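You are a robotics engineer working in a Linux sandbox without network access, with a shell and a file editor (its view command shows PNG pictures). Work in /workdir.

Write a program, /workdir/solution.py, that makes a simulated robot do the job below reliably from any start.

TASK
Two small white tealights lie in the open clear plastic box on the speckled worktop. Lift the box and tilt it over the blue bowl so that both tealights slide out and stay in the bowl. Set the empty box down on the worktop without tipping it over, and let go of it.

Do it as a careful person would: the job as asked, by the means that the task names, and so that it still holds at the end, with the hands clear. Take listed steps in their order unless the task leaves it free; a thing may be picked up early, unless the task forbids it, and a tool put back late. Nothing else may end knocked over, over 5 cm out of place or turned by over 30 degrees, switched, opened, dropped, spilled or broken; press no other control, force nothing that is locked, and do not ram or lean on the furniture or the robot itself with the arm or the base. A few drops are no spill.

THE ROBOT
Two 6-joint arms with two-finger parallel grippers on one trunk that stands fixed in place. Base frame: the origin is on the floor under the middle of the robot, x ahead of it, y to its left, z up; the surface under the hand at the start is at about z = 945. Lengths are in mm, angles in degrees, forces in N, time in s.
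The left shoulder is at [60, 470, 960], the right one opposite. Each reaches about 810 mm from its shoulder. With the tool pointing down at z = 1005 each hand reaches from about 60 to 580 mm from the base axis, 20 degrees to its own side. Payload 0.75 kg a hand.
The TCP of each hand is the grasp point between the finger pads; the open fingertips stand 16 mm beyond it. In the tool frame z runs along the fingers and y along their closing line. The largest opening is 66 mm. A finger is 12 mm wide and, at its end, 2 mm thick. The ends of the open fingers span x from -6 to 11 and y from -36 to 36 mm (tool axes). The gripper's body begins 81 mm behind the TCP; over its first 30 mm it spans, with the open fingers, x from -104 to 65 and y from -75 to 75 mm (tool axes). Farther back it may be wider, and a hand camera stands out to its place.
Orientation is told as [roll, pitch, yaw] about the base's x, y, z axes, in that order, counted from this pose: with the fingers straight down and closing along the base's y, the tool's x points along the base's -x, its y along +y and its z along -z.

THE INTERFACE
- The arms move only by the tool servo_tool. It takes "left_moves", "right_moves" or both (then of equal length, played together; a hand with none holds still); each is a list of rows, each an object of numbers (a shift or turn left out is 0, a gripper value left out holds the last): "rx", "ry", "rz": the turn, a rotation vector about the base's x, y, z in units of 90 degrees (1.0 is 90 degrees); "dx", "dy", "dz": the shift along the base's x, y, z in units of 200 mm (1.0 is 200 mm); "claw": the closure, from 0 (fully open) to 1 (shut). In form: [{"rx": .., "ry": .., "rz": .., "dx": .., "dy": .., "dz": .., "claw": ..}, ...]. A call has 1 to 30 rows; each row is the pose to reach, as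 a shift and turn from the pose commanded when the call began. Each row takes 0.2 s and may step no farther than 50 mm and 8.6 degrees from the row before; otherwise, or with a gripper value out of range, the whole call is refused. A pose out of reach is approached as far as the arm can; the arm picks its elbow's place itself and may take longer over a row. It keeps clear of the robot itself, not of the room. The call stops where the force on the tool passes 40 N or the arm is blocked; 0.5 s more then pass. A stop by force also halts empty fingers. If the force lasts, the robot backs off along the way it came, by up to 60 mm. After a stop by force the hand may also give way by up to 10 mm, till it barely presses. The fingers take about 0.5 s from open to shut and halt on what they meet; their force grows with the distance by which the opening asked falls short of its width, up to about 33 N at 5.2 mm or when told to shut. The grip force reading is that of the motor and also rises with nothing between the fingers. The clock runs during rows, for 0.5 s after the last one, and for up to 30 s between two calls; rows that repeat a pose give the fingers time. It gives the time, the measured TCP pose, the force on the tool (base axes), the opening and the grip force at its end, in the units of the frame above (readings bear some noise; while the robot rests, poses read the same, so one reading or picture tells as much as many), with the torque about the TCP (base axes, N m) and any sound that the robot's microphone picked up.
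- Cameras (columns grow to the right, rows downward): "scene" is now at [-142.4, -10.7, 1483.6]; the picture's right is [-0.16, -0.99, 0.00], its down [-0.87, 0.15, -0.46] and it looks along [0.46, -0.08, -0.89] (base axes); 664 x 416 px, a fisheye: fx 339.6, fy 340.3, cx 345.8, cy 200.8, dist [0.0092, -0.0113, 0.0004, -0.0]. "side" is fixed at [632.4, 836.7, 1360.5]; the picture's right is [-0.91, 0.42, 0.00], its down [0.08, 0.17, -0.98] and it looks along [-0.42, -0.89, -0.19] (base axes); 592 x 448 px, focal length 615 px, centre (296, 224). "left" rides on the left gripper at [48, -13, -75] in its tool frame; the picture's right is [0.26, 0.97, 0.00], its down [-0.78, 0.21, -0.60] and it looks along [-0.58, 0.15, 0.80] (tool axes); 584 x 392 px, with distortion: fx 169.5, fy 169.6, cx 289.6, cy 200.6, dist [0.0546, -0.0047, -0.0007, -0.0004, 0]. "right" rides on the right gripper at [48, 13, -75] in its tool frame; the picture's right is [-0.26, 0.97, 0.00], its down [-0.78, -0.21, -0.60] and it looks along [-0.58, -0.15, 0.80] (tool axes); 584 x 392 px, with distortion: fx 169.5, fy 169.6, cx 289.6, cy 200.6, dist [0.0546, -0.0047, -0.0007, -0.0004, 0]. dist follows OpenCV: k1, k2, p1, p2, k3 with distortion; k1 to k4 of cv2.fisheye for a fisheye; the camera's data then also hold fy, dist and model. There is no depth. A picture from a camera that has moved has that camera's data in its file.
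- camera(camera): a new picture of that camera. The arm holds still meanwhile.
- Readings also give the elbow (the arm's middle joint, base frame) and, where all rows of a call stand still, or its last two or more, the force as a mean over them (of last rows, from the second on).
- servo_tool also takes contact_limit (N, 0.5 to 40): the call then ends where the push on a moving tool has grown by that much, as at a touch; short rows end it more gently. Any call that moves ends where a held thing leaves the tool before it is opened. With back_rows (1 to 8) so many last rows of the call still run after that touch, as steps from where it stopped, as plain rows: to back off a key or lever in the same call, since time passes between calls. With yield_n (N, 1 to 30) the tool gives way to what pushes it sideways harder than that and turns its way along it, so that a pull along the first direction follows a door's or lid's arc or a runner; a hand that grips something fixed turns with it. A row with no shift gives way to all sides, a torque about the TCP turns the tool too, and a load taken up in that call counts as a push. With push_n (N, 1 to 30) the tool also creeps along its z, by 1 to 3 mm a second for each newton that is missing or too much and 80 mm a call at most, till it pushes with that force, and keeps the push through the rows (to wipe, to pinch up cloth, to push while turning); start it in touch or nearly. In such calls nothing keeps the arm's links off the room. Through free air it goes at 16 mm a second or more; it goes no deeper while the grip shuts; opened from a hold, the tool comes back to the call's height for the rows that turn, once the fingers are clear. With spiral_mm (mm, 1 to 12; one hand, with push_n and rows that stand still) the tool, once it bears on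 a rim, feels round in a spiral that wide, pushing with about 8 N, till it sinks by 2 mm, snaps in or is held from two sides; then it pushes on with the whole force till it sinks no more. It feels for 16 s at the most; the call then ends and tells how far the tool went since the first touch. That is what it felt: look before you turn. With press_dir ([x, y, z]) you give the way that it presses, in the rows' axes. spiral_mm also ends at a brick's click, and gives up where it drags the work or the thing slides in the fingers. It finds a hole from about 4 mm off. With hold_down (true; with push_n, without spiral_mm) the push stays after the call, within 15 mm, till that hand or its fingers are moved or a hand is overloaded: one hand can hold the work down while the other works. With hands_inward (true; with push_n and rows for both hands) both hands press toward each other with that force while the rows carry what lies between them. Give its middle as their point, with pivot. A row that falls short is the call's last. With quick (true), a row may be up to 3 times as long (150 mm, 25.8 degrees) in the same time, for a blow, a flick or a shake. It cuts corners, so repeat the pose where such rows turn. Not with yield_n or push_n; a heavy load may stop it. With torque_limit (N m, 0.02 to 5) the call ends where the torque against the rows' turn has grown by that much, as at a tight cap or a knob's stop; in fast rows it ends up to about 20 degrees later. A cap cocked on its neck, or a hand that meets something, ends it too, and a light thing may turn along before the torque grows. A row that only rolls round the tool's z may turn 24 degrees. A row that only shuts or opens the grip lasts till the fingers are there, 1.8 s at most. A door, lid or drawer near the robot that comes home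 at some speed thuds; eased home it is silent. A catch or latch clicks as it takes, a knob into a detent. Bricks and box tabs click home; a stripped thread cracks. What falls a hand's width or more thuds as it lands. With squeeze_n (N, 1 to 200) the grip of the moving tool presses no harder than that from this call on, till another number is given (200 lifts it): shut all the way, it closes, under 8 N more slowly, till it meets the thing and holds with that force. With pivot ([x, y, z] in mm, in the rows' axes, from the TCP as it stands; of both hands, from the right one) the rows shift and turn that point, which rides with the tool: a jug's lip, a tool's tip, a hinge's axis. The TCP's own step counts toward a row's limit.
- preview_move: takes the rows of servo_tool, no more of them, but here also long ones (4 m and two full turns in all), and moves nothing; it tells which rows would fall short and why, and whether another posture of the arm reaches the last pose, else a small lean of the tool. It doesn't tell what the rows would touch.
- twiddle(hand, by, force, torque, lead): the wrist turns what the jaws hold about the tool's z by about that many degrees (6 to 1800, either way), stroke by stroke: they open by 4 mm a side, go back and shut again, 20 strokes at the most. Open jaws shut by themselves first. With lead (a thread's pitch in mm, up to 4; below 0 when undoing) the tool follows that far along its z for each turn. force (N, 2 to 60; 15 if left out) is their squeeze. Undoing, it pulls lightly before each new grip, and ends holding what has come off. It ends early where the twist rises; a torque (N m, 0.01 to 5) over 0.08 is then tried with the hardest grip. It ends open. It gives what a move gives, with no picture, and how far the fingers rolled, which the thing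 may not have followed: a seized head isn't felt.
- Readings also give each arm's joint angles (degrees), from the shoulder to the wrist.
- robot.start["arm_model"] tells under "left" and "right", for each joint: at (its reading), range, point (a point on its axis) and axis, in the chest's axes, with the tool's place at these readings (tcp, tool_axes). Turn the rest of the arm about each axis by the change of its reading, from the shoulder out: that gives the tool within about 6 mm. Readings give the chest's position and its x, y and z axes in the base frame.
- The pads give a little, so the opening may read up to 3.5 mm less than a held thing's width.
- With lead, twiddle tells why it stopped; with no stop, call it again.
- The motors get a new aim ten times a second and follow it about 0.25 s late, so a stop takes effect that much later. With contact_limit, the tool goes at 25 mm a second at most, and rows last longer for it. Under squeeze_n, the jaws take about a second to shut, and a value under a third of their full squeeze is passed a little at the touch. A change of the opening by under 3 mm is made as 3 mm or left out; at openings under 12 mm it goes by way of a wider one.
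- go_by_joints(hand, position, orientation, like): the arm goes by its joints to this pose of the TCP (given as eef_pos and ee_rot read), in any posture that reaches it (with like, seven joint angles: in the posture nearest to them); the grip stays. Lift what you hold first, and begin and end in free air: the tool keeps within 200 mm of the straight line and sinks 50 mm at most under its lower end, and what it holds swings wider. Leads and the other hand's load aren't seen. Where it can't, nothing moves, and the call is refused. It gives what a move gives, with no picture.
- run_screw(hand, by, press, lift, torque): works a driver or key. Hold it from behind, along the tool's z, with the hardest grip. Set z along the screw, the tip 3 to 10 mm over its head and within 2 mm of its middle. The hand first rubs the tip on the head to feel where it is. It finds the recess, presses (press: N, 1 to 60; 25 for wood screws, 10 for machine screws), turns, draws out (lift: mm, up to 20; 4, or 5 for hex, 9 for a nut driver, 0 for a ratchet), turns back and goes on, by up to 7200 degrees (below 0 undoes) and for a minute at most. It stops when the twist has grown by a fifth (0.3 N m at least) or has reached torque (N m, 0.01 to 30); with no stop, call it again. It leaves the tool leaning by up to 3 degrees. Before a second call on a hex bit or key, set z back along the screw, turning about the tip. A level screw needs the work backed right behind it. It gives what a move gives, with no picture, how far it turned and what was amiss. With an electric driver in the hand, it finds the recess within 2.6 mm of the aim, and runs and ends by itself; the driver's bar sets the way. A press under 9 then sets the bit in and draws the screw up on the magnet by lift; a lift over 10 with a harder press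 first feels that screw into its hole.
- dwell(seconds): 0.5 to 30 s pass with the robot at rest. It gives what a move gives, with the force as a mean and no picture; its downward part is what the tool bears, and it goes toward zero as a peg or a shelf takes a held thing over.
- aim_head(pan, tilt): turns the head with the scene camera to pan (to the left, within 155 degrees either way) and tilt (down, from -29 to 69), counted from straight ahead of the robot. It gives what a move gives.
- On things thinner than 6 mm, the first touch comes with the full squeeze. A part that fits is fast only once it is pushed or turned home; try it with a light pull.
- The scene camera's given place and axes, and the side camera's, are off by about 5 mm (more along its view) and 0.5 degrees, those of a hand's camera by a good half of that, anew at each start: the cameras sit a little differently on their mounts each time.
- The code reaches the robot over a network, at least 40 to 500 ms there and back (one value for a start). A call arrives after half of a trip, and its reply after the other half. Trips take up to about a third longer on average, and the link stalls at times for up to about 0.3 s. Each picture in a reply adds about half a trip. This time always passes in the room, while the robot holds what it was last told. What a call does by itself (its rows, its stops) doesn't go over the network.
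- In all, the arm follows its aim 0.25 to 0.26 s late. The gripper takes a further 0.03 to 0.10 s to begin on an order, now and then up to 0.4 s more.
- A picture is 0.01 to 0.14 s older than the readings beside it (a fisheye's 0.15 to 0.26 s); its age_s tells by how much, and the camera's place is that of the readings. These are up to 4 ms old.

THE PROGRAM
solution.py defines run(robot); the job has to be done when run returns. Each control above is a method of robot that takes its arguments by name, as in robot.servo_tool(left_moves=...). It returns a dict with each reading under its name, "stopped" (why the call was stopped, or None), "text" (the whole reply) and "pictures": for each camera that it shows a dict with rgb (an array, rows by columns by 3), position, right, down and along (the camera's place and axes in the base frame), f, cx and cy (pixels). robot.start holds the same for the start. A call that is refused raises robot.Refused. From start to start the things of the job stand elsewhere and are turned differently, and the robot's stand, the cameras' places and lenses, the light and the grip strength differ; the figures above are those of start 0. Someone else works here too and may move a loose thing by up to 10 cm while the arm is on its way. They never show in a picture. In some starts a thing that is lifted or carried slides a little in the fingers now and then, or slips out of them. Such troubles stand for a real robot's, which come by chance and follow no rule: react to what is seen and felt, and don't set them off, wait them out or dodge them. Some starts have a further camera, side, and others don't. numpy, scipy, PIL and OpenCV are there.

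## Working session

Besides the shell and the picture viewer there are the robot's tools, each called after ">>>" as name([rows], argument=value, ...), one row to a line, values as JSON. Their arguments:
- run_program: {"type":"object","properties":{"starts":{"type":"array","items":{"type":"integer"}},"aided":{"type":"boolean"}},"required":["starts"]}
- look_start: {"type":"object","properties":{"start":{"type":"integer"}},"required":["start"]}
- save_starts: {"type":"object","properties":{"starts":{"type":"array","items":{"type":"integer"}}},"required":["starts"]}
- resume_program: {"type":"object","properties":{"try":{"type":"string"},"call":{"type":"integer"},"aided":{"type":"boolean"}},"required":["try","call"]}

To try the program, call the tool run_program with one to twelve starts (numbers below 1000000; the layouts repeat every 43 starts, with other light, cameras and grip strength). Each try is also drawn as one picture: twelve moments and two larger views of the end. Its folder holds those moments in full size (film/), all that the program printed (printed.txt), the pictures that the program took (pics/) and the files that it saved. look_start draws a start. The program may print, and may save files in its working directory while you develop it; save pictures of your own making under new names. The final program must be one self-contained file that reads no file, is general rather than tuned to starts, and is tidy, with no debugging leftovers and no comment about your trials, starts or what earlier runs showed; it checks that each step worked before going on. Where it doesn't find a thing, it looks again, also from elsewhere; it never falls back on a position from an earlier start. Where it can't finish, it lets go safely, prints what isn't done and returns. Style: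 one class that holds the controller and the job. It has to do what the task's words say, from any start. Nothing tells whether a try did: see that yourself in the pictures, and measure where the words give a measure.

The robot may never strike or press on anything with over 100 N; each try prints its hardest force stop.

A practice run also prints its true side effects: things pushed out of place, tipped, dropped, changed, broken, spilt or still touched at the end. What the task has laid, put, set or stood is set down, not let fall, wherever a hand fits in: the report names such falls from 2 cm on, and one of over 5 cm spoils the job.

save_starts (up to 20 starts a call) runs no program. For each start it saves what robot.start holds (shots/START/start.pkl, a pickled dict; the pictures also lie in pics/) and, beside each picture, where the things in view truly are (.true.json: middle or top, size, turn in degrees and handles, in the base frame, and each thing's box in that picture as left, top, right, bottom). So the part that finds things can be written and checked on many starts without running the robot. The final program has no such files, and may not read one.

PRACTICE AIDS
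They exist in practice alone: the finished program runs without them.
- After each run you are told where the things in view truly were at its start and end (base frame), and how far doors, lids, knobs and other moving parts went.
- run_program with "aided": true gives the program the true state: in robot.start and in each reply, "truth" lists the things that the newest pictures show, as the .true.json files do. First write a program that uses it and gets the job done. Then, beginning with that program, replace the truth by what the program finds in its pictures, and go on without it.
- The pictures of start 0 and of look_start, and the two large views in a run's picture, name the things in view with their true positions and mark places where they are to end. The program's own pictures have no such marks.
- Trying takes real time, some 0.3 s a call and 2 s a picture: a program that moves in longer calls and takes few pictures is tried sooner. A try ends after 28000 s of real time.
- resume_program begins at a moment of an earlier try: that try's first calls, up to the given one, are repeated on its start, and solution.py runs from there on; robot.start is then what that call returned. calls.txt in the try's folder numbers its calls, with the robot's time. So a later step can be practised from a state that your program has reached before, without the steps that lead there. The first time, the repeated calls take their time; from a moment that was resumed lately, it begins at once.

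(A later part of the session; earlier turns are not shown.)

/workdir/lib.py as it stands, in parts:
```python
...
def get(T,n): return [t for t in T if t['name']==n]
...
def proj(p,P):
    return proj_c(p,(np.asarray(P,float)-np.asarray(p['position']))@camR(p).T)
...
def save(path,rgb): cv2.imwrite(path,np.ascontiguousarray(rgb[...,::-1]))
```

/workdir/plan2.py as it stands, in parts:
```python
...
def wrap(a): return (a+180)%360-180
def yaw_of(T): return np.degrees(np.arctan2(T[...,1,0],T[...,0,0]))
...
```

>>> run_program(starts=[3,5,7,9,11,14,18,26], aided=true)

```text
start 3: the program ran to its end; ended at 91 s after 80 calls; force stops 0; side effects: none; picture: runs/007_start3/film.png
truly, at the start (base frame, mm): food box middle [490.0, 27.0, 975.0], turned 180.0 degrees; cereal bowl middle [402.0, -126.0, 979.0], turned -2.0 degrees; tealight middle [520.0, 27.0, 957.0], turned 90.0 degrees; tealight middle [460.0, 27.0, 957.0], turned 90.0 degrees; jug mixer plug middle [420.0, -678.0, 1100.0], turned -180.0 degrees; mixer dial middle [479.0, -480.0, 989.0], turned to 0.0 degrees (shut 0.0, open 90.0); front large ring knob middle [340.0, 490.0, 872.0], turned to 0.0 degrees (shut 0.0, open 150.0); jug mixer cord middle [473.0, -634.0, 972.0]; front small ring knob middle [340.0, 375.0, 872.0], turned to 0.0 degrees (shut 0.0, open 150.0); mixer jug middle [618.0, -420.0, 1129.0], turned -90.0 degrees; back small ring knob middle [340.0, 260.0, 872.0], turned to 0.0 degrees (shut 0.0, open 150.0); mixer lid middle [670.0, -420.0, 1260.0], turned -90.0 degrees; jug mixer middle [644.0, -420.0, 1101.0], turned -90.0 degrees; oven mode dial middle [334.0, 472.0, 755.0], turned to 0.0 degrees (shut 0.0, open 270.0); back large ring knob middle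 [340.0, 145.0, 872.0], turned to 0.0 degrees (shut 0.0, open 150.0)
truly, at the end (base frame, mm): food box middle [489.0, 28.0, 975.0], turned -180.0 degrees; cereal bowl middle [402.0, -126.0, 979.0], turned -2.0 degrees; tealight middle [388.0, -139.0, 972.0], turned 161.0 degrees; tealight middle [381.0, -118.0, 972.0], turned -19.0 degrees; salt pot lid middle [653.0, -10.0, 994.0], turned -162.0 degrees; bicarbonate lid middle [678.0, -100.0, 1061.0], turned -162.0 degrees; salt pot middle [653.0, -10.0, 970.0], turned -162.0 degrees; bicarbonate tub middle [678.0, -100.0, 1004.0], turned -162.0 degrees; garlic bulb middle [712.0, -25.0, 973.0], turned -90.0 degrees; front large ring knob middle [340.0, 490.0, 872.0], turned to 0.0 degrees (shut 0.0, open 150.0); front small ring knob middle [340.0, 375.0, 872.0], turned to 0.0 degrees (shut 0.0, open 150.0); back large ring knob middle [340.0, 145.0, 872.0], turned to 0.0 degrees (shut 0.0, open 150.0); wine vinegar bottle middle [754.0, 60.0, 1071.0], turned -159.0 degrees; walnut oil bottle middle [772.0, -40.0, 1075.0], turned -134.0 degrees; wine vinegar bottle cap middle [754.0, 60.0, 1191.0], turned -159.0 degrees; walnut oil bottle cap middle [772.0, -40.0, 1195.0], turned -134.0 degrees
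truly, parts that move: mixer dial turns from 0 (shut) to 90 (open) degrees: 0 at the start, 0 to 0 on the way, 0 at the end; front large ring knob turns from 0 (shut) to 150 (open) degrees: 0 at the start, 0 to 0 on the way, 0 at the end; front small ring knob turns from 0 (shut) to 150 (open) degrees: 0 at the start, 0 to 0 on the way, 0 at the end; back small ring knob turns from 0 (shut) to 150 (open) degrees: 0 at the start, 0 to 0 on the way, 0 at the end; oven mode dial turns from 0 (shut) to 270 (open) degrees: 0 at the start, 0 to 0 on the way, 0 at the end; back large ring knob turns from 0 (shut) to 150 (open) degrees: 0 at the start, 0 to 0 on the way, 0 at the end; oven temperature dial turns from 0 (shut) to 260 (open) degrees: 0 at the start, 0 to 0 on the way, 0 at the end

start 5: the program ran to its end; ended at 83 s after 80 calls; force stops 0; side effects: none; picture: runs/007_start5/film.png
truly, at the start (base frame, mm): food box middle [477.0, -10.0, 976.0], turned 108.0 degrees; cereal bowl middle [476.0, -225.0, 979.0], turned 39.0 degrees; tealight middle [486.0, -39.0, 958.0], turned 18.0 degrees; tealight middle [468.0, 19.0, 959.0], turned 18.0 degrees; mixer dial middle [529.0, -530.0, 989.0], turned to 0.0 degrees (shut 0.0, open 90.0); front large ring knob middle [390.0, 440.0, 872.0], turned to 0.0 degrees (shut 0.0, open 150.0); jug mixer plug middle [470.0, -728.0, 1100.0], turned -180.0 degrees; front small ring knob middle [390.0, 325.0, 872.0], turned to 0.0 degrees (shut 0.0, open 150.0); jug mixer cord middle [523.0, -684.0, 972.0]; mixer jug middle [668.0, -470.0, 1129.0], turned -90.0 degrees; back small ring knob middle [390.0, 210.0, 872.0], turned to 0.0 degrees (shut 0.0, open 150.0); oven mode dial middle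 [384.0, 423.0, 755.0], turned to 0.0 degrees (shut 0.0, open 270.0); mixer lid middle [720.0, -470.0, 1260.0], turned -90.0 degrees; jug mixer middle [694.0, -470.0, 1101.0], turned -90.0 degrees
truly, at the end (base frame, mm): food box middle [494.0, -6.0, 976.0], turned 123.0 degrees; cereal bowl middle [476.0, -225.0, 979.0], turned 39.0 degrees; tealight middle [504.0, -3.0, 959.0], turned -36.0 degrees; tealight middle [478.0, 36.0, 960.0], turned 101.0 degrees; salt pot lid middle [703.0, -60.0, 994.0], turned -162.0 degrees; back large ring knob middle [390.0, 95.0, 872.0], turned to 0.0 degrees (shut 0.0, open 150.0); salt pot middle [703.0, -60.0, 970.0], turned -162.0 degrees; front large ring knob middle [390.0, 440.0, 872.0], turned to 0.0 degrees (shut 0.0, open 150.0); bicarbonate lid middle [728.0, -150.0, 1061.0], turned -162.0 degrees; bicarbonate tub middle [728.0, -150.0, 1004.0], turned -162.0 degrees; front small ring knob middle [390.0, 325.0, 872.0], turned to 0.0 degrees (shut 0.0, open 150.0); garlic bulb middle [762.0, -75.0, 973.0], turned -90.0 degrees; back small ring knob middle [390.0, 210.0, 872.0], turned to 0.0 degrees (shut 0.0, open 150.0); wine vinegar bottle middle [804.0, 10.0, 1071.0], turned -159.0 degrees; wine vinegar bottle cap middle [804.0, 10.0, 1191.0], turned -159.0 degrees; oven temperature dial middle [384.0, 83.0, 755.0], turned to 0.0 degrees (shut 0.0, open 260.0)
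truly, parts that move: mixer dial turns from 0 (shut) to 90 (open) degrees: 0 at the start, 0 to 0 on the way, 0 at the end; front large ring knob turns from 0 (shut) to 150 (open) degrees: 0 at the start, 0 to 0 on the way, 0 at the end; front small ring knob turns from 0 (shut) to 150 (open) degrees: 0 at the start, 0 to 0 on the way, 0 at the end; back small ring knob turns from 0 (shut) to 150 (open) degrees: 0 at the start, 0 to 0 on the way, 0 at the end; oven mode dial turns from 0 (shut) to 270 (open) degrees: 0 at the start, 0 to 0 on the way, 0 at the end; back large ring knob turns from 0 (shut) to 150 (open) degrees: 0 at the start, 0 to 0 on the way, 0 at the end; oven temperature dial turns from 0 (shut) to 260 (open) degrees: 0 at the start, 0 to 0 on the way, 0 at the end; top corner unit drawer slides from 0 (shut) to 475 (open) mm: 0 at the start, 0 to 0 on the way, 0 at the end

start 7: the program ran to its end; ended at 96 s after 80 calls; force stops 0; side effects: none; picture: runs/007_start7/film.png
truly, at the start (base frame, mm): food box middle [369.0, 0.0, 975.0], turned -178.0 degrees; cereal bowl middle [416.0, -206.0, 979.0], turned 88.0 degrees; tealight middle [399.0, 1.0, 957.0], turned 92.0 degrees; tealight middle [339.0, -1.0, 957.0], turned 92.0 degrees; mixer dial middle [429.0, -530.0, 989.0], turned to 0.0 degrees (shut 0.0, open 90.0); jug mixer plug middle [370.0, -728.0, 1100.0], turned -180.0 degrees; mixer jug middle [568.0, -470.0, 1129.0], turned -90.0 degrees; front large ring knob middle [290.0, 440.0, 872.0], turned to 0.0 degrees (shut 0.0, open 150.0); jug mixer cord middle [423.0, -684.0, 972.0]; mixer lid middle [620.0, -470.0, 1260.0], turned -90.0 degrees; front small ring knob middle [290.0, 325.0, 872.0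], turned to 0.0 degrees (shut 0.0, open 150.0); jug mixer middle [594.0, -470.0, 1101.0], turned -90.0 degrees; back small ring knob middle [290.0, 210.0, 872.0], turned to 0.0 degrees (shut 0.0, open 150.0); oven mode dial middle [284.0, 423.0, 755.0], turned to 0.0 degrees (shut 0.0, open 270.0); top corner unit drawer middle [524.0, -400.0, 814.0], slid to 0.0 (shut 0.0, open 475.0)
truly, at the end (base frame, mm): food box middle [371.0, -7.0, 975.0], turned -178.0 degrees; cereal bowl middle [416.0, -206.0, 979.0], turned 88.0 degrees; tealight middle [412.0, -219.0, 961.0], turned -51.0 degrees; tealight middle [428.0, -181.0, 968.0], turned 68.0 degrees; salt pot lid middle [603.0, -60.0, 994.0], turned -162.0 degrees; back large ring knob middle [290.0, 95.0, 872.0], turned to 0.0 degrees (shut 0.0, open 150.0); salt pot middle [603.0, -60.0, 970.0], turned -162.0 degrees; front large ring knob middle [290.0, 440.0, 872.0], turned to 0.0 degrees (shut 0.0, open 150.0); bicarbonate lid middle [628.0, -150.0, 1061.0], turned -162.0 degrees; bicarbonate tub middle [628.0, -150.0, 1004.0], turned -162.0 degrees; front small ring knob middle [290.0, 325.0, 872.0], turned to 0.0 degrees (shut 0.0, open 150.0); garlic bulb middle [662.0, -75.0, 973.0], turned -90.0 degrees; back small ring knob middle [290.0, 210.0, 872.0], turned to 0.0 degrees (shut 0.0, open 150.0); wine vinegar bottle middle [704.0, 10.0, 1071.0], turned -159.0 degrees; oven temperature dial middle [284.0, 83.0, 755.0], turned to 0.0 degrees (shut 0.0, open 260.0); wine vinegar bottle cap middle [704.0, 10.0, 1191.0], turned -159.0 degrees
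truly, parts that move: mixer dial turns from 0 (shut) to 90 (open) degrees: 0 at the start, 0 to 0 on the way, 0 at the end; front large ring knob turns from 0 (shut) to 150 (open) degrees: 0 at the start, 0 to 0 on the way, 0 at the end; front small ring knob turns from 0 (shut) to 150 (open) degrees: 0 at the start, 0 to 0 on the way, 0 at the end; back small ring knob turns from 0 (shut) to 150 (open) degrees: 0 at the start, 0 to 0 on the way, 0 at the end; oven mode dial turns from 0 (shut) to 270 (open) degrees: 0 at the start, 0 to 0 on the way, 0 at the end; top corner unit drawer slides from 0 (shut) to 475 (open) mm: 0 at the start, 0 to 0 on the way, 0 at the end; back large ring knob turns from 0 (shut) to 150 (open) degrees: 0 at the start, 0 to 0 on the way, 0 at the end; oven temperature dial turns from 0 (shut) to 260 (open) degrees: 0 at the start, 0 to 0 on the way, 0 at the end

start 9: the program ran to its end; ended at 103 s after 80 calls; force stops 0; side effects: none; picture: runs/007_start9/film.png
truly, at the start (base frame, mm): food box middle [501.0, -44.0, 975.0], turned 17.0 degrees; cereal bowl middle [521.0, -230.0, 979.0], turned 67.0 degrees; tealight middle [472.0, -53.0, 957.0], turned -73.0 degrees; tealight middle [530.0, -35.0, 957.0], turned -73.0 degrees; mixer dial middle [529.0, -530.0, 989.0], turned to 0.0 degrees (shut 0.0, open 90.0); front large ring knob middle [390.0, 440.0, 872.0], turned to 0.0 degrees (shut 0.0, open 150.0); jug mixer plug middle [470.0, -728.0, 1100.0], turned -180.0 degrees; front small ring knob middle [390.0, 325.0, 872.0], turned to 0.0 degrees (shut 0.0, open 150.0); jug mixer cord middle [523.0, -684.0, 972.0]; mixer jug middle [668.0, -470.0, 1129.0], turned -90.0 degrees; back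 small ring knob middle [390.0, 210.0, 872.0], turned to 0.0 degrees (shut 0.0, open 150.0); mixer lid middle [720.0, -470.0, 1260.0], turned -90.0 degrees; oven mode dial middle [384.0, 423.0, 755.0], turned to 0.0 degrees (shut 0.0, open 270.0); jug mixer middle [694.0, -470.0, 1101.0], turned -90.0 degrees
truly, at the end (base frame, mm): food box middle [506.0, -51.0, 975.0], turned 20.0 degrees; cereal bowl middle [521.0, -230.0, 979.0], turned 67.0 degrees; tealight middle [506.0, -230.0, 961.0], turned -111.0 degrees; tealight middle [539.0, -219.0, 970.0], turned 124.0 degrees; salt pot lid middle [703.0, -60.0, 994.0], turned -162.0 degrees; bicarbonate lid middle [728.0, -150.0, 1061.0], turned -162.0 degrees; salt pot middle [703.0, -60.0, 970.0], turned -162.0 degrees; bicarbonate tub middle [728.0, -150.0, 1004.0], turned -162.0 degrees; front large ring knob middle [390.0, 440.0, 872.0], turned to 0.0 degrees (shut 0.0, open 150.0); back large ring knob middle [390.0, 95.0, 872.0], turned to 0.0 degrees (shut 0.0, open 150.0); garlic bulb middle [762.0, -75.0, 973.0], turned -90.0 degrees; front small ring knob middle [390.0, 325.0, 872.0], turned to 0.0 degrees (shut 0.0, open 150.0); wine vinegar bottle middle [804.0, 10.0, 1071.0], turned -159.0 degrees; walnut oil bottle middle [822.0, -90.0, 1075.0], turned -134.0 degrees; wine vinegar bottle cap middle [804.0, 10.0, 1191.0], turned -159.0 degrees; walnut oil bottle cap middle [822.0, -90.0, 1195.0], turned -134.0 degrees
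truly, parts that move: mixer dial turns from 0 (shut) to 90 (open) degrees: 0 at the start, 0 to 0 on the way, 0 at the end; front large ring knob turns from 0 (shut) to 150 (open) degrees: 0 at the start, 0 to 0 on the way, 0 at the end; front small ring knob turns from 0 (shut) to 150 (open) degrees: 0 at the start, 0 to 0 on the way, 0 at the end; back small ring knob turns from 0 (shut) to 150 (open) degrees: 0 at the start, 0 to 0 on the way, 0 at the end; oven mode dial turns from 0 (shut) to 270 (open) degrees: 0 at the start, 0 to 0 on the way, 0 at the end; back large ring knob turns from 0 (shut) to 150 (open) degrees: 0 at the start, 0 to 0 on the way, 0 at the end; oven temperature dial turns from 0 (shut) to 260 (open) degrees: 0 at the start, 0 to 0 on the way, 0 at the end; top corner unit drawer slides from 0 (shut) to 475 (open) mm: 0 at the start, 0 to 0 on the way, 0 at the end

start 11: the program ran to its end; ended at 83 s after 80 calls; force stops 0; side effects: none; picture: runs/007_start11/film.png
truly, at the start (base frame, mm): food box middle [372.0, 19.0, 975.0], turned 90.0 degrees; cereal bowl middle [464.0, -184.0, 979.0], turned -99.0 degrees; tealight middle [372.0, -11.0, 957.0], turned 0.0 degrees; tealight middle [372.0, 49.0, 957.0], turned 0.0 degrees; mixer dial middle [429.0, -480.0, 989.0], turned to 0.0 degrees (shut 0.0, open 90.0); jug mixer plug middle [370.0, -678.0, 1100.0], turned -180.0 degrees; jug mixer cord middle [423.0, -634.0, 972.0]; mixer jug middle [568.0, -420.0, 1129.0], turned -90.0 degrees; front large ring knob middle [290.0, 490.0, 872.0], turned to 0.0 degrees (shut 0.0, open 150.0); front small ring knob middle [290.0, 375.0, 872.0], turned to 0.0 degrees (shut 0.0, open 150.0); mixer lid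 middle [620.0, -420.0, 1260.0], turned -90.0 degrees; back small ring knob middle [290.0, 260.0, 872.0], turned to 0.0 degrees (shut 0.0, open 150.0); jug mixer middle [594.0, -420.0, 1101.0], turned -90.0 degrees; oven mode dial middle [284.0, 472.0, 755.0], turned to 0.0 degrees (shut 0.0, open 270.0); top corner unit drawer middle [524.0, -350.0, 814.0], slid to 0.0 (shut 0.0, open 475.0); back large ring knob middle [290.0, 145.0, 872.0], turned to 0.0 degrees (shut 0.0, open 150.0)
truly, at the end (base frame, mm): food box middle [374.0, 24.0, 975.0], turned 91.0 degrees; cereal bowl middle [464.0, -184.0, 979.0], turned -99.0 degrees; tealight middle [462.0, -193.0, 961.0], turned -96.0 degrees; tealight middle [498.0, -175.0, 970.0], turned -54.0 degrees; salt pot lid middle [603.0, -10.0, 994.0], turned -162.0 degrees; bicarbonate lid middle [628.0, -100.0, 1061.0], turned -162.0 degrees; front large ring knob middle [290.0, 490.0, 872.0], turned to 0.0 degrees (shut 0.0, open 150.0); salt pot middle [603.0, -10.0, 970.0], turned -162.0 degrees; bicarbonate tub middle [628.0, -100.0, 1004.0], turned -162.0 degrees; front small ring knob middle [290.0, 375.0, 872.0], turned to 0.0 degrees (shut 0.0, open 150.0); back large ring knob middle [290.0, 145.0, 872.0], turned to 0.0 degrees (shut 0.0, open 150.0); garlic bulb middle [662.0, -25.0, 973.0], turned -90.0 degrees; back small ring knob middle [290.0, 260.0, 872.0], turned to 0.0 degrees (shut 0.0, open 150.0); wine vinegar bottle middle [704.0, 60.0, 1071.0], turned -159.0 degrees; walnut oil bottle middle [722.0, -40.0, 1075.0], turned -134.0 degrees; wine vinegar bottle cap middle [704.0, 60.0, 1191.0], turned -159.0 degrees
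truly, parts that move: mixer dial turns from 0 (shut) to 90 (open) degrees: 0 at the start, 0 to 0 on the way, 0 at the end; front large ring knob turns from 0 (shut) to 150 (open) degrees: 0 at the start, 0 to 0 on the way, 0 at the end; front small ring knob turns from 0 (shut) to 150 (open) degrees: 0 at the start, 0 to 0 on the way, 0 at the end; back small ring knob turns from 0 (shut) to 150 (open) degrees: 0 at the start, 0 to 0 on the way, 0 at the end; oven mode dial turns from 0 (shut) to 270 (open) degrees: 0 at the start, 0 to 0 on the way, 0 at the end; top corner unit drawer slides from 0 (shut) to 475 (open) mm: 0 at the start, 0 to 0 on the way, 0 at the end; back large ring knob turns from 0 (shut) to 150 (open) degrees: 0 at the start, 0 to 0 on the way, 0 at the end; oven temperature dial turns from 0 (shut) to 260 (open) degrees: 0 at the start, 0 to 0 on the way, 0 at the end

start 14: the program ran to its end; ended at 100 s after 80 calls; force stops 0; side effects: none; picture: runs/007_start14/film.png
truly, at the start (base frame, mm): food box middle [397.0, 14.0, 975.0], turned -2.0 degrees; cereal bowl middle [415.0, -166.0, 979.0], turned -73.0 degrees; tealight middle [367.0, 15.0, 957.0], turned -92.0 degrees; tealight middle [427.0, 13.0, 957.0], turned -92.0 degrees; jug mixer plug middle [420.0, -678.0, 1100.0], turned -180.0 degrees; mixer dial middle [479.0, -480.0, 989.0], turned to 0.0 degrees (shut 0.0, open 90.0); front large ring knob middle [340.0, 490.0, 872.0], turned to 0.0 degrees (shut 0.0, open 150.0); front small ring knob middle [340.0, 375.0, 872.0], turned to 0.0 degrees (shut 0.0, open 150.0); jug mixer cord middle [473.0, -634.0, 972.0]; mixer jug middle [618.0, -420.0, 1129.0], turned -90.0 degrees; back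 small ring knob middle [340.0, 260.0, 872.0], turned to 0.0 degrees (shut 0.0, open 150.0); mixer lid middle [670.0, -420.0, 1260.0], turned -90.0 degrees; jug mixer middle [644.0, -420.0, 1101.0], turned -90.0 degrees; oven mode dial middle [334.0, 472.0, 755.0], turned to 0.0 degrees (shut 0.0, open 270.0); back large ring knob middle [340.0, 145.0, 872.0], turned to 0.0 degrees (shut 0.0, open 150.0)
truly, at the end (base frame, mm): food box middle [391.0, 15.0, 975.0], turned 7.0 degrees; cereal bowl middle [415.0, -166.0, 979.0], turned -73.0 degrees; tealight middle [387.0, -636.0, 953.0], turned 66.0 degrees; tealight middle [414.0, -154.0, 961.0], turned 4.0 degrees; front large ring knob middle [340.0, 490.0, 872.0], turned to 0.0 degrees (shut 0.0, open 150.0); front small ring knob middle [340.0, 375.0, 872.0], turned to 0.0 degrees (shut 0.0, open 150.0); salt pot lid middle [653.0, -10.0, 994.0], turned -162.0 degrees; back large ring knob middle [340.0, 145.0, 872.0], turned to 0.0 degrees (shut 0.0, open 150.0); bicarbonate lid middle [678.0, -100.0, 1061.0], turned -162.0 degrees; salt pot middle [653.0, -10.0, 970.0], turned -162.0 degrees; bicarbonate tub middle [678.0, -100.0, 1004.0], turned -162.0 degrees; back small ring knob middle [340.0, 260.0, 872.0], turned to 0.0 degrees (shut 0.0, open 150.0); garlic bulb middle [712.0, -25.0, 973.0], turned -90.0 degrees; oven temperature dial middle [334.0, 133.0, 755.0], turned to 0.0 degrees (shut 0.0, open 260.0); wine vinegar bottle middle [754.0, 60.0, 1071.0], turned -159.0 degrees; oven mode dial middle [334.0, 472.0, 755.0], turned to 0.0 degrees (shut 0.0, open 270.0)
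truly, parts that move: mixer dial turns from 0 (shut) to 90 (open) degrees: 0 at the start, 0 to 0 on the way, 0 at the end; front large ring knob turns from 0 (shut) to 150 (open) degrees: 0 at the start, 0 to 0 on the way, 0 at the end; front small ring knob turns from 0 (shut) to 150 (open) degrees: 0 at the start, 0 to 0 on the way, 0 at the end; back small ring knob turns from 0 (shut) to 150 (open) degrees: 0 at the start, 0 to 0 on the way, 0 at the end; oven mode dial turns from 0 (shut) to 270 (open) degrees: 0 at the start, 0 to 0 on the way, 0 at the end; back large ring knob turns from 0 (shut) to 150 (open) degrees: 0 at the start, 0 to 0 on the way, 0 at the end; oven temperature dial turns from 0 (shut) to 260 (open) degrees: 0 at the start, 0 to 0 on the way, 0 at the end; top corner unit drawer slides from 0 (shut) to 475 (open) mm: 0 at the start, 0 to 0 on the way, 0 at the end

start 18: the program ran to its end; ended at 93 s after 80 calls; force stops 0; side effects: tealight on the floor; tealight on the floor; picture: runs/007_start18/film.png
truly, at the start (base frame, mm): food box middle [463.0, -16.0, 975.0], turned 134.0 degrees; cereal bowl middle [447.0, -219.0, 979.0], turned -88.0 degrees; tealight middle [484.0, -38.0, 957.0], turned 44.0 degrees; tealight middle [442.0, 6.0, 957.0], turned 44.0 degrees; mixer dial middle [529.0, -530.0, 989.0], turned to 0.0 degrees (shut 0.0, open 90.0); front large ring knob middle [390.0, 440.0, 872.0], turned to 0.0 degrees (shut 0.0, open 150.0); jug mixer plug middle [470.0, -728.0, 1100.0], turned -180.0 degrees; front small ring knob middle [390.0, 325.0, 872.0], turned to 0.0 degrees (shut 0.0, open 150.0); jug mixer cord middle [523.0, -684.0, 972.0]; mixer jug middle [668.0, -470.0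, 1129.0], turned -90.0 degrees; back small ring knob middle [390.0, 210.0, 872.0], turned to 0.0 degrees (shut 0.0, open 150.0); mixer lid middle [720.0, -470.0, 1260.0], turned -90.0 degrees; oven mode dial middle [384.0, 423.0, 755.0], turned to 0.0 degrees (shut 0.0, open 270.0); jug mixer middle [694.0, -470.0, 1101.0], turned -90.0 degrees
truly, at the end (base frame, mm): food box middle [459.0, -10.0, 975.0], turned 135.0 degrees; cereal bowl middle [447.0, -219.0, 979.0], turned -88.0 degrees; tealight middle [287.0, -127.0, 19.0], turned 46.0 degrees; tealight middle [359.0, 388.0, 19.0], turned -138.0 degrees; back large ring knob middle [390.0, 95.0, 872.0], turned to 0.0 degrees (shut 0.0, open 150.0); salt pot lid middle [703.0, -60.0, 994.0], turned -162.0 degrees; front large ring knob middle [390.0, 440.0, 872.0], turned to 0.0 degrees (shut 0.0, open 150.0); salt pot middle [703.0, -60.0, 970.0], turned -162.0 degrees; bicarbonate lid middle [728.0, -150.0, 1061.0], turned -162.0 degrees; bicarbonate tub middle [728.0, -150.0, 1004.0], turned -162.0 degrees; front small ring knob middle [390.0, 325.0, 872.0], turned to 0.0 degrees (shut 0.0, open 150.0); back small ring knob middle [390.0, 210.0, 872.0], turned to 0.0 degrees (shut 0.0, open 150.0); garlic bulb middle [762.0, -75.0, 973.0], turned -90.0 degrees; oven temperature dial middle [384.0, 83.0, 755.0], turned to 0.0 degrees (shut 0.0, open 260.0); wine vinegar bottle middle [804.0, 10.0, 1071.0], turned -159.0 degrees; wine vinegar bottle cap middle [804.0, 10.0, 1191.0], turned -159.0 degrees
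truly, parts that move: mixer dial turns from 0 (shut) to 90 (open) degrees: 0 at the start, 0 to 0 on the way, 0 at the end; front large ring knob turns from 0 (shut) to 150 (open) degrees: 0 at the start, 0 to 0 on the way, 0 at the end; front small ring knob turns from 0 (shut) to 150 (open) degrees: 0 at the start, 0 to 0 on the way, 0 at the end; back small ring knob turns from 0 (shut) to 150 (open) degrees: 0 at the start, 0 to 0 on the way, 0 at the end; oven mode dial turns from 0 (shut) to 270 (open) degrees: 0 at the start, 0 to 0 on the way, 0 at the end; back large ring knob turns from 0 (shut) to 150 (open) degrees: 0 at the start, 0 to 0 on the way, 0 at the end; oven temperature dial turns from 0 (shut) to 260 (open) degrees: 0 at the start, 0 to 0 on the way, 0 at the end; top corner unit drawer slides from 0 (shut) to 475 (open) mm: 0 at the start, 0 to 0 on the way, 0 at the end

start 26: the program ran to its end; ended at 83 s after 80 calls; force stops 0; side effects: none; picture: runs/007_start26/film.png
truly, at the start (base frame, mm): food box middle [478.0, -14.0, 975.0], turned -77.0 degrees; cereal bowl middle [460.0, -200.0, 979.0], turned -90.0 degrees; tealight middle [471.0, 15.0, 957.0], turned -167.0 degrees; tealight middle [485.0, -43.0, 957.0], turned -167.0 degrees; jug mixer plug middle [420.0, -678.0, 1100.0], turned -180.0 degrees; mixer dial middle [479.0, -480.0, 989.0], turned to 0.0 degrees (shut 0.0, open 90.0); front large ring knob middle [340.0, 490.0, 872.0], turned to 0.0 degrees (shut 0.0, open 150.0); front small ring knob middle [340.0, 375.0, 872.0], turned to 0.0 degrees (shut 0.0, open 150.0); jug mixer cord middle [473.0, -634.0, 972.0]; mixer jug middle [618.0, -420.0, 1129.0], turned -90.0 degrees; back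 small ring knob middle [340.0, 260.0, 872.0], turned to 0.0 degrees (shut 0.0, open 150.0); mixer lid middle [670.0, -420.0, 1260.0], turned -90.0 degrees; jug mixer middle [644.0, -420.0, 1101.0], turned -90.0 degrees; oven mode dial middle [334.0, 472.0, 755.0], turned to 0.0 degrees (shut 0.0, open 270.0); back large ring knob middle [340.0, 145.0, 872.0], turned to 0.0 degrees (shut 0.0, open 150.0)
truly, at the end (base frame, mm): food box middle [483.0, -17.0, 975.0], turned -85.0 degrees; cereal bowl middle [460.0, -200.0, 979.0], turned -90.0 degrees; tealight middle [452.0, -179.0, 972.0], turned -159.0 degrees; tealight middle [467.0, -211.0, 961.0], turned -79.0 degrees; bicarbonate lid middle [678.0, -100.0, 1061.0], turned -162.0 degrees; salt pot lid middle [653.0, -10.0, 994.0], turned -162.0 degrees; salt pot middle [653.0, -10.0, 970.0], turned -162.0 degrees; bicarbonate tub middle [678.0, -100.0, 1004.0], turned -162.0 degrees; front large ring knob middle [340.0, 490.0, 872.0], turned to 0.0 degrees (shut 0.0, open 150.0); garlic bulb middle [712.0, -25.0, 973.0], turned -90.0 degrees; front small ring knob middle [340.0, 375.0, 872.0], turned to 0.0 degrees (shut 0.0, open 150.0); back large ring knob middle [340.0, 145.0, 872.0], turned to 0.0 degrees (shut 0.0, open 150.0); walnut oil bottle middle [772.0, -40.0, 1075.0], turned -134.0 degrees; wine vinegar bottle middle [754.0, 60.0, 1071.0], turned -159.0 degrees; walnut oil bottle cap middle [772.0, -40.0, 1195.0], turned -134.0 degrees; wine vinegar bottle cap middle [754.0, 60.0, 1191.0], turned -159.0 degrees
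truly, parts that move: mixer dial turns from 0 (shut) to 90 (open) degrees: 0 at the start, 0 to 0 on the way, 0 at the end; front large ring knob turns from 0 (shut) to 150 (open) degrees: 0 at the start, 0 to 0 on the way, 0 at the end; front small ring knob turns from 0 (shut) to 150 (open) degrees: 0 at the start, 0 to 0 on the way, 0 at the end; back small ring knob turns from 0 (shut) to 150 (open) degrees: 0 at the start, 0 to 0 on the way, 0 at the end; oven mode dial turns from 0 (shut) to 270 (open) degrees: 0 at the start, 0 to 0 on the way, 0 at the end; back large ring knob turns from 0 (shut) to 150 (open) degrees: 0 at the start, 0 to 0 on the way, 0 at the end; oven temperature dial turns from 0 (shut) to 260 (open) degrees: 0 at the start, 0 to 0 on the way, 0 at the end; top corner unit drawer slides from 0 (shut) to 475 (open) mm: 0 at the start, 0 to 0 on the way, 0 at the end
```

```bash
cd /workdir
cat > t8.py <<'E'
from lib import *
from plan2 import *
import sys
for d in sys.argv[1:]:
    L=pickle.load(open(d+'/log.pkl','rb'));print(d)
    for r in L:
        if 'tag' in r and 'scene' in r['pictures'] and r['tag'] not in('radial','aligned'):
            T=r['truth'];T=T['things'] if isinstance(T,dict) else T
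            E=r['T']@np.linalg.inv(r['H']);b=get(T,'food box')[0];w=get(T,'cereal bowl')[0]
            print(' ',r['tag'],r['op'],'d',np.round(b['centre']-(E@[0,0,30.5,1])[:3]).astype(int),'tilt',round(np.degrees(np.arccos(E[2,2]))),b['tilt'],'dyaw',round(wrap(b['yaw']-yaw_of(E))),[(np.array(t['centre'])-[*w['centre'][:2],945]).astype(int).tolist() for t in get(T,'tealight')])
    tr=pickle.load(open(d+'/tr.pkl','rb'))
    print('  op',' '.join(f"{r['time_s']:.0f}:{r['right_opening']}" for i,(_,c,T,r) in enumerate(tr) if i and abs(r['right_opening']-tr[i-1][3]['right_opening'])>.5), [(r['time_s'],k,r[k]) for _,c,T,r in tr for k in r if 'sound' in k or 'hear' in k or (k=='stopped' and r[k])])
E
python3 t8.py runs/007_start{5,14,18}
```

```text
runs/007_start5
  at 53.0 d [1 0 4] tilt 0 1 dyaw 0 [[10, 186, 13], [-8, 244, 14]]
  shut 2.6 d [-3 -1  4] tilt 0 1 dyaw 0 [[9, 186, 13], [-8, 244, 14]]
  up 2.6 d [-2 -1  3] tilt 0 1 dyaw -1 [[-5, 174, 118], [-21, 232, 119]]
  over 2.6 d [-4  0  8] tilt 0 3 dyaw 0 [[-65, -50, 119], [-18, -12, 122]]
  th60.0 2.6 d [-1  4  8] tilt 60 58 dyaw -3 [[0, -61, 155], [3, -42, 122]]
  th135.0 2.6 d [-8 15  3] tilt 135 134 dyaw 3 [[-21, 23, 147], [7, 17, 121]]
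  back 2.6 d [-2 -1  3] tilt 0 2 dyaw -1 [[-34, 221, 126], [-21, 255, 134]]
  end 65.6 d [  31   90 -110] tilt 8 1 dyaw 75 [[28, 222, 14], [2, 261, 15]]
  op 16:53.0 23:2.6 79:49.6 82:65.6 []
runs/007_start14
  at 52.8 d [0 1 2] tilt 1 0 dyaw 0 [[-48, 181, 12], [12, 179, 12]]
  shut 6.6 d [-6  1  3] tilt 0 1 dyaw 8 [[-55, 179, 13], [4, 191, 14]]
  up 6.3 d [-6  2  2] tilt 1 3 dyaw 10 [[-53, 181, 119], [5, 194, 121]]
  over 5.9 d [-4  4 -4] tilt 0 7 dyaw 10 [[-61, 62, 107], [-12, 28, 107]]
  th60.0 5.9 d [-2  3  7] tilt 59 58 dyaw 19 [[-7, 72, 147], [-4, 51, 116]]
  th135.0 5.6 d [  4 -17  -2] tilt 135 131 dyaw -16 [[-28, -470, 8], [-1, 12, 16]]
  back 5.6 d [-7  3  1] tilt 1 6 dyaw 10 [[-28, -470, 8], [-1, 12, 16]]
  end 66.1 d [  42   31 -109] tilt 12 0 dyaw -48 [[-28, -470, 8], [-1, 12, 16]]
  op 19:52.8 28:6.6 95:49.0 98:66.1 [(59.0, 'heard', 'thud')]
runs/007_start18
  at 53.0 d [4 2 9] tilt 1 0 dyaw -1 [[28, 189, 23], [-7, 235, 13]]
  shut 2.2 d [ 1  1 10] tilt 1 0 dyaw 0 [[34, 184, 13], [-9, 232, 13]]
  up 2.2 d [ 3  3 12] tilt 0 1 dyaw -1 [[-4, 149, 122], [-46, 198, 122]]
  over 2.2 d [-2  4 23] tilt 1 13 dyaw 3 [[-48, -57, 130], [-8, -7, 141]]
  th60.0 2.2 d [-1 21 25] tilt 59 55 dyaw -4 [[2, -40, 172], [4, -17, 142]]
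  th135.0 2.2 d [-20  42  -3] tilt 135 130 dyaw 6 [[-268, -18, -926], [-54, 638, -926]]
  back 2.2 d [0 8 2] tilt 0 5 dyaw 0 [[-160, 92, -926], [-88, 607, -926]]
  end 66.0 d [  -2   81 -107] tilt 13 0 dyaw 87 [[-160, 92, -926], [-88, 607, -926]]
  op 18:53.0 21:53.5 26:2.2 88:49.2 91:66.0 [(56.1, 'heard', 'thud, thud, thud, thud')]
```

View /workdir/runs/007_start18/film.png

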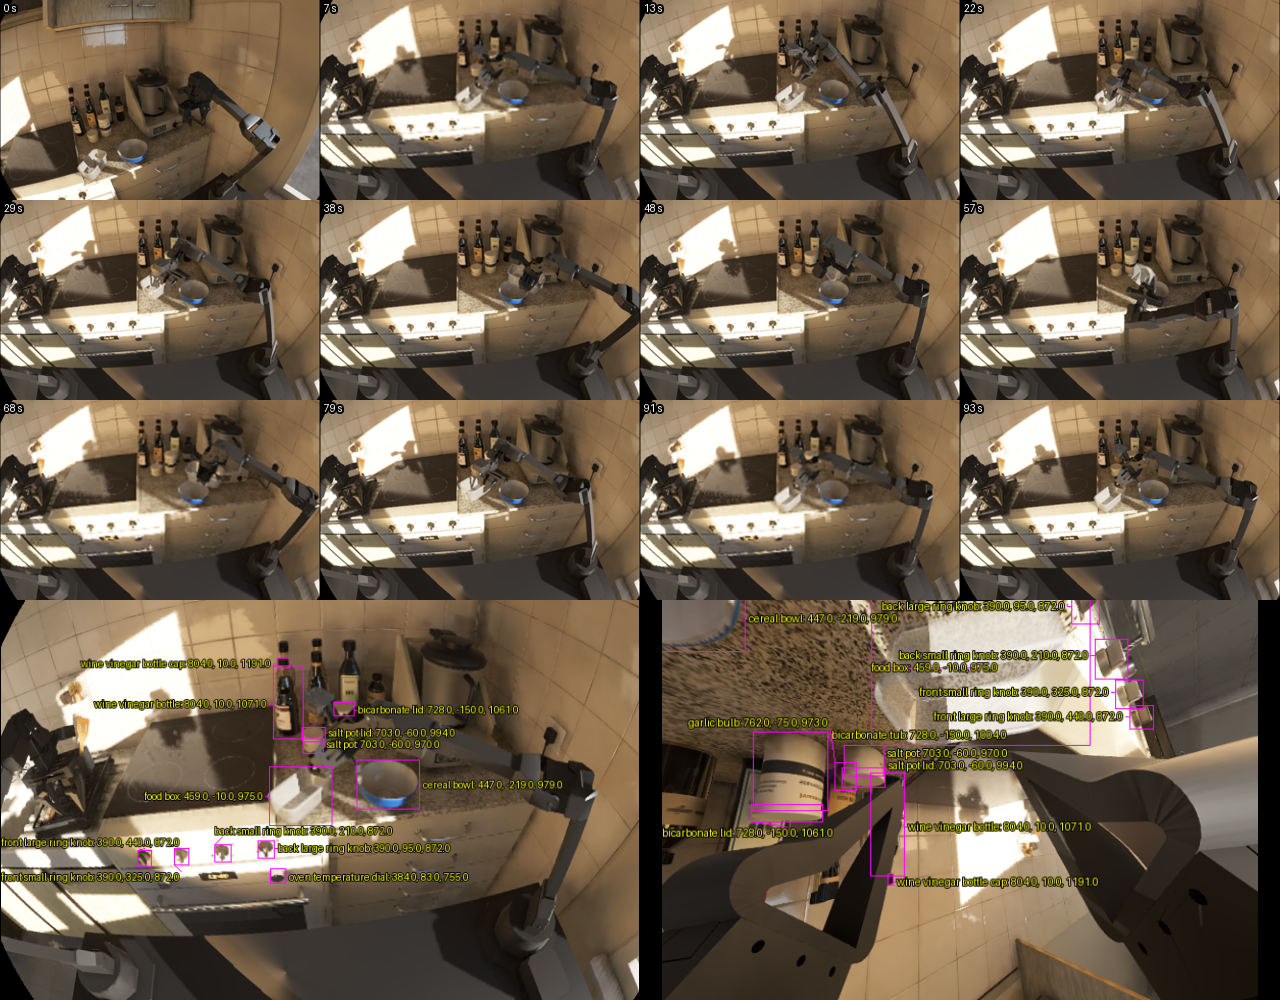

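```bash
cd /workdir; cat > t9.py <<'E'
from lib import *
from plan2 import *
import sys
def crop(p,P,k,size=470,g=.8):
    u,v=proj(p,P).astype(int);im=np.pad(p['rgb'],((200,200),(200,200),(0,0)))[v+200-k:v+200+k,u+200-k:u+200+k]
    return cv2.resize((255*(im/255.)**g).astype(np.uint8),(size,size),interpolation=cv2.INTER_CUBIC)
if __name__=='__main__':
  ims=[]
  for d in(5,14):
    L=pickle.load(open(f'runs/007_start{d}/log.pkl','rb'))
    for r in L:
        if r.get('tag') in('th60','th135'):
            E=r['T']@np.linalg.inv(r['H'])
            if 'scene' in r['pictures']:
                T=r['truth'];T=T['things'] if isinstance(T,dict) else T
                b=get(T,'food box')[0]
                print(d,r['tag'],np.round(r['H'][:3,3]),[(np.round(E[:3,:3].T@(np.array(t['centre'])-b['centre'])+[0,0,30.5]).tolist(),t['tilt']) for t in get(T,'tealight')])
                ims.append(crop(r['pictures']['scene'],E[:3,3],60,392))
            else: ims.append((255*(r['pictures']['right']['rgb']/255.)**.8).astype(np.uint8))
  save('v/m1.png',np.vstack([np.hstack(ims[:4]),np.hstack(ims[4:])]))
E
python3 t9.py
```

```text
Traceback (most recent call last):
  File "/workdir/t9.py", line 20, in <module>
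    save('v/m1.png',np.vstack([np.hstack(ims[:4]),np.hstack(ims[4:])]))
                               ~~~~~~~~~^^^^^^^^^
ValueError: need at least one array to concatenate
```

View /workdir/v/m1.png

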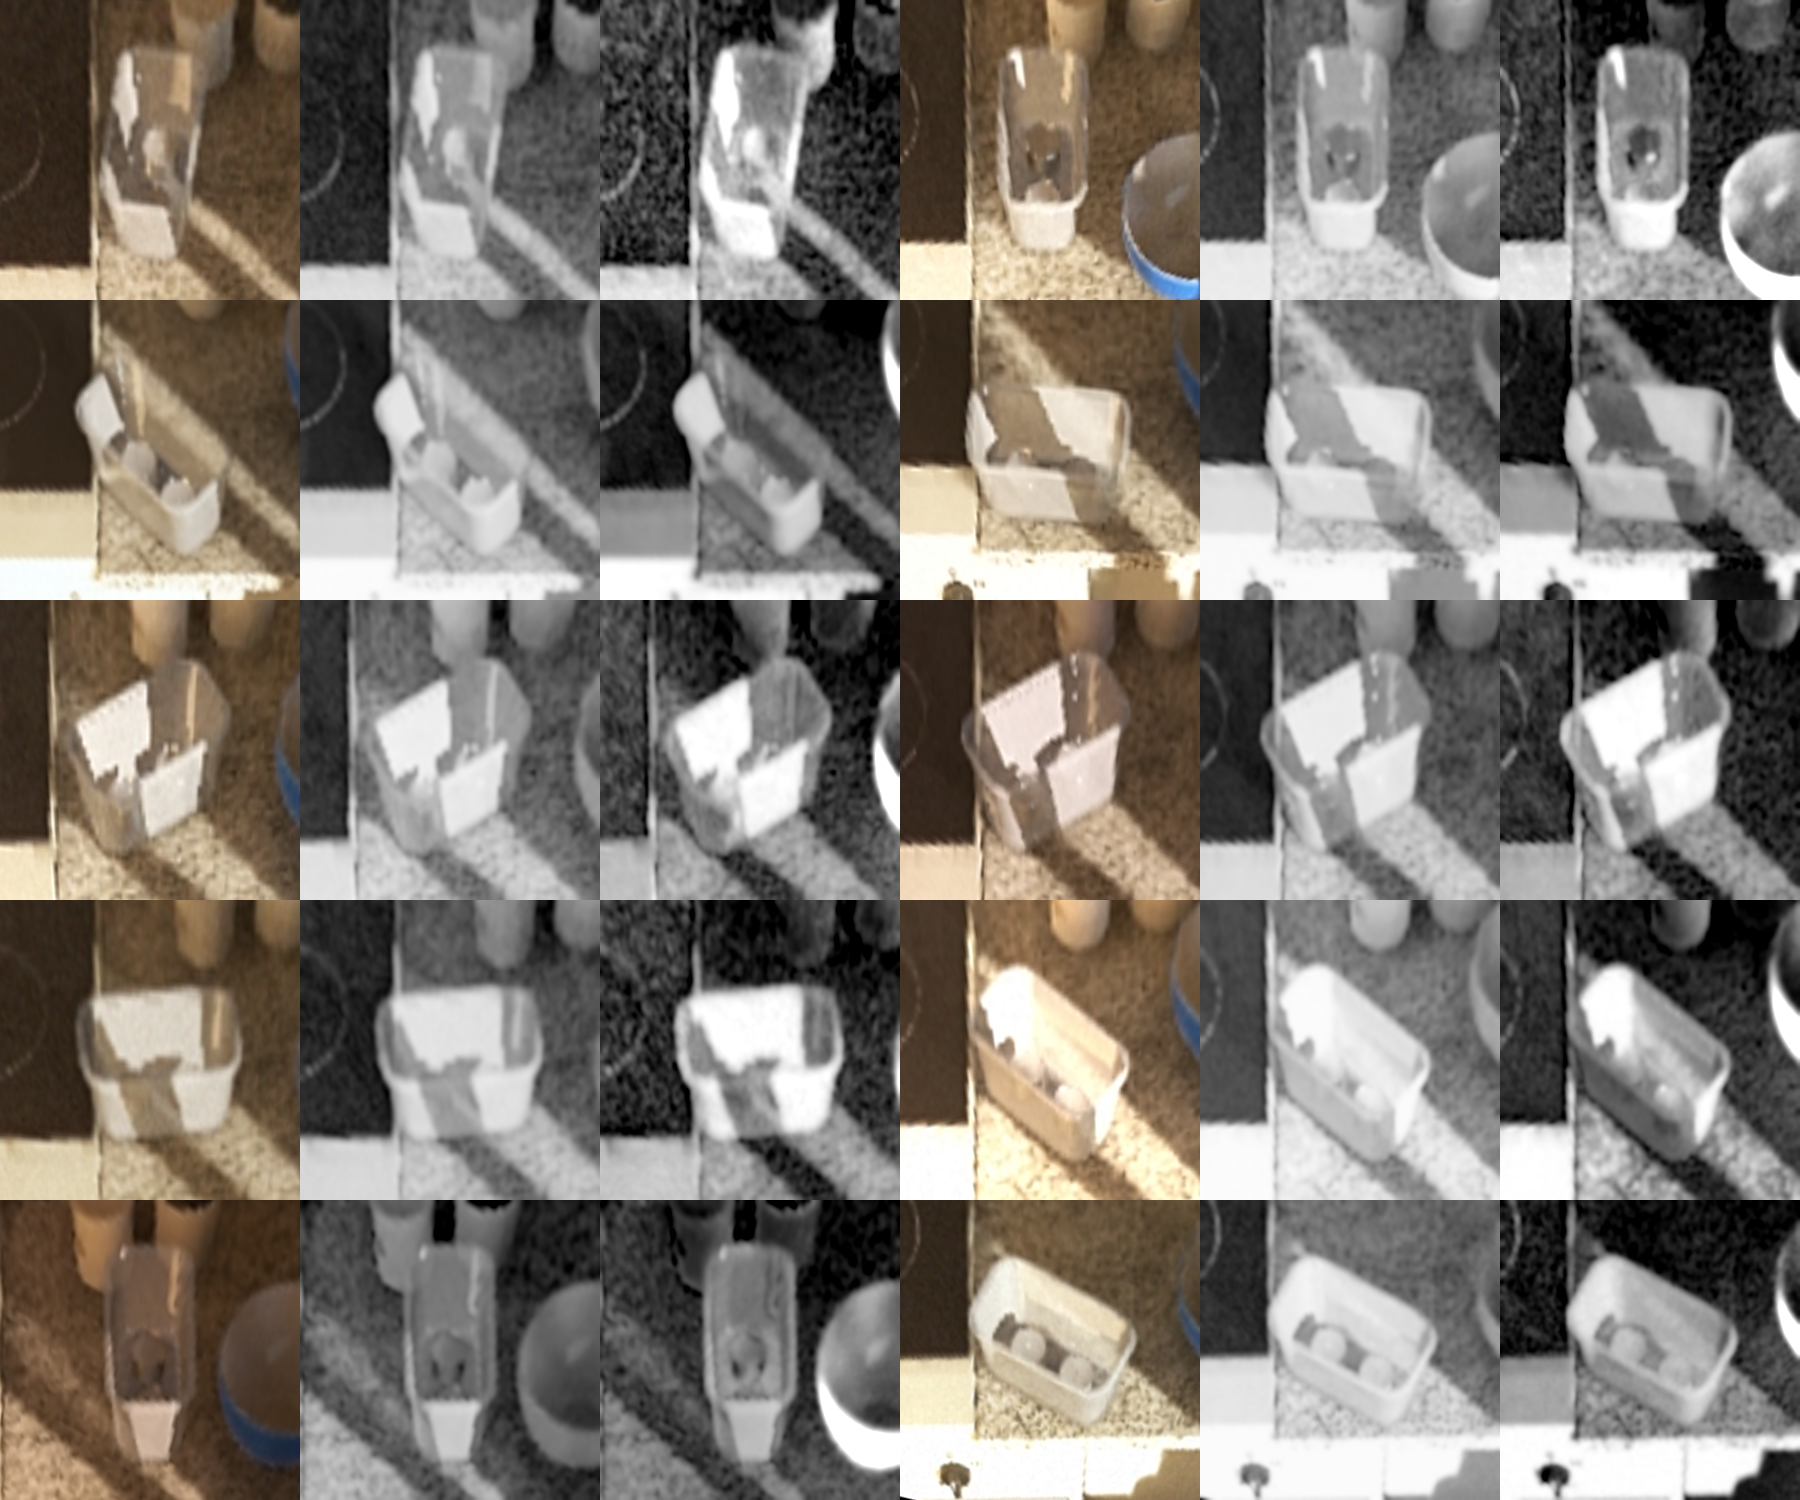

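```bash
cd /workdir; sed -i "s/in('th60','th135')/in('th60.0','th135.0')/" t9.py; python3 t9.py
```

```text
5 th60.0 [12. 39. 47.] [([13.0, 1.0, 13.0], 58), ([51.0, -2.0, 13.0], 58)]
5 th135.0 [12. 39. 47.] [([22.0, 8.0, 44.0], 100), ([54.0, -13.0, 49.0], 138)]
14 th60.0 [-12. -39.  47.] [([12.0, 15.0, 11.0], 58), ([50.0, 11.0, 13.0], 58)]
14 th135.0 [-12. -39.  47.] [([-177.0, 130.0, 437.0], 0), ([142.0, -16.0, 106.0], 0)]
```

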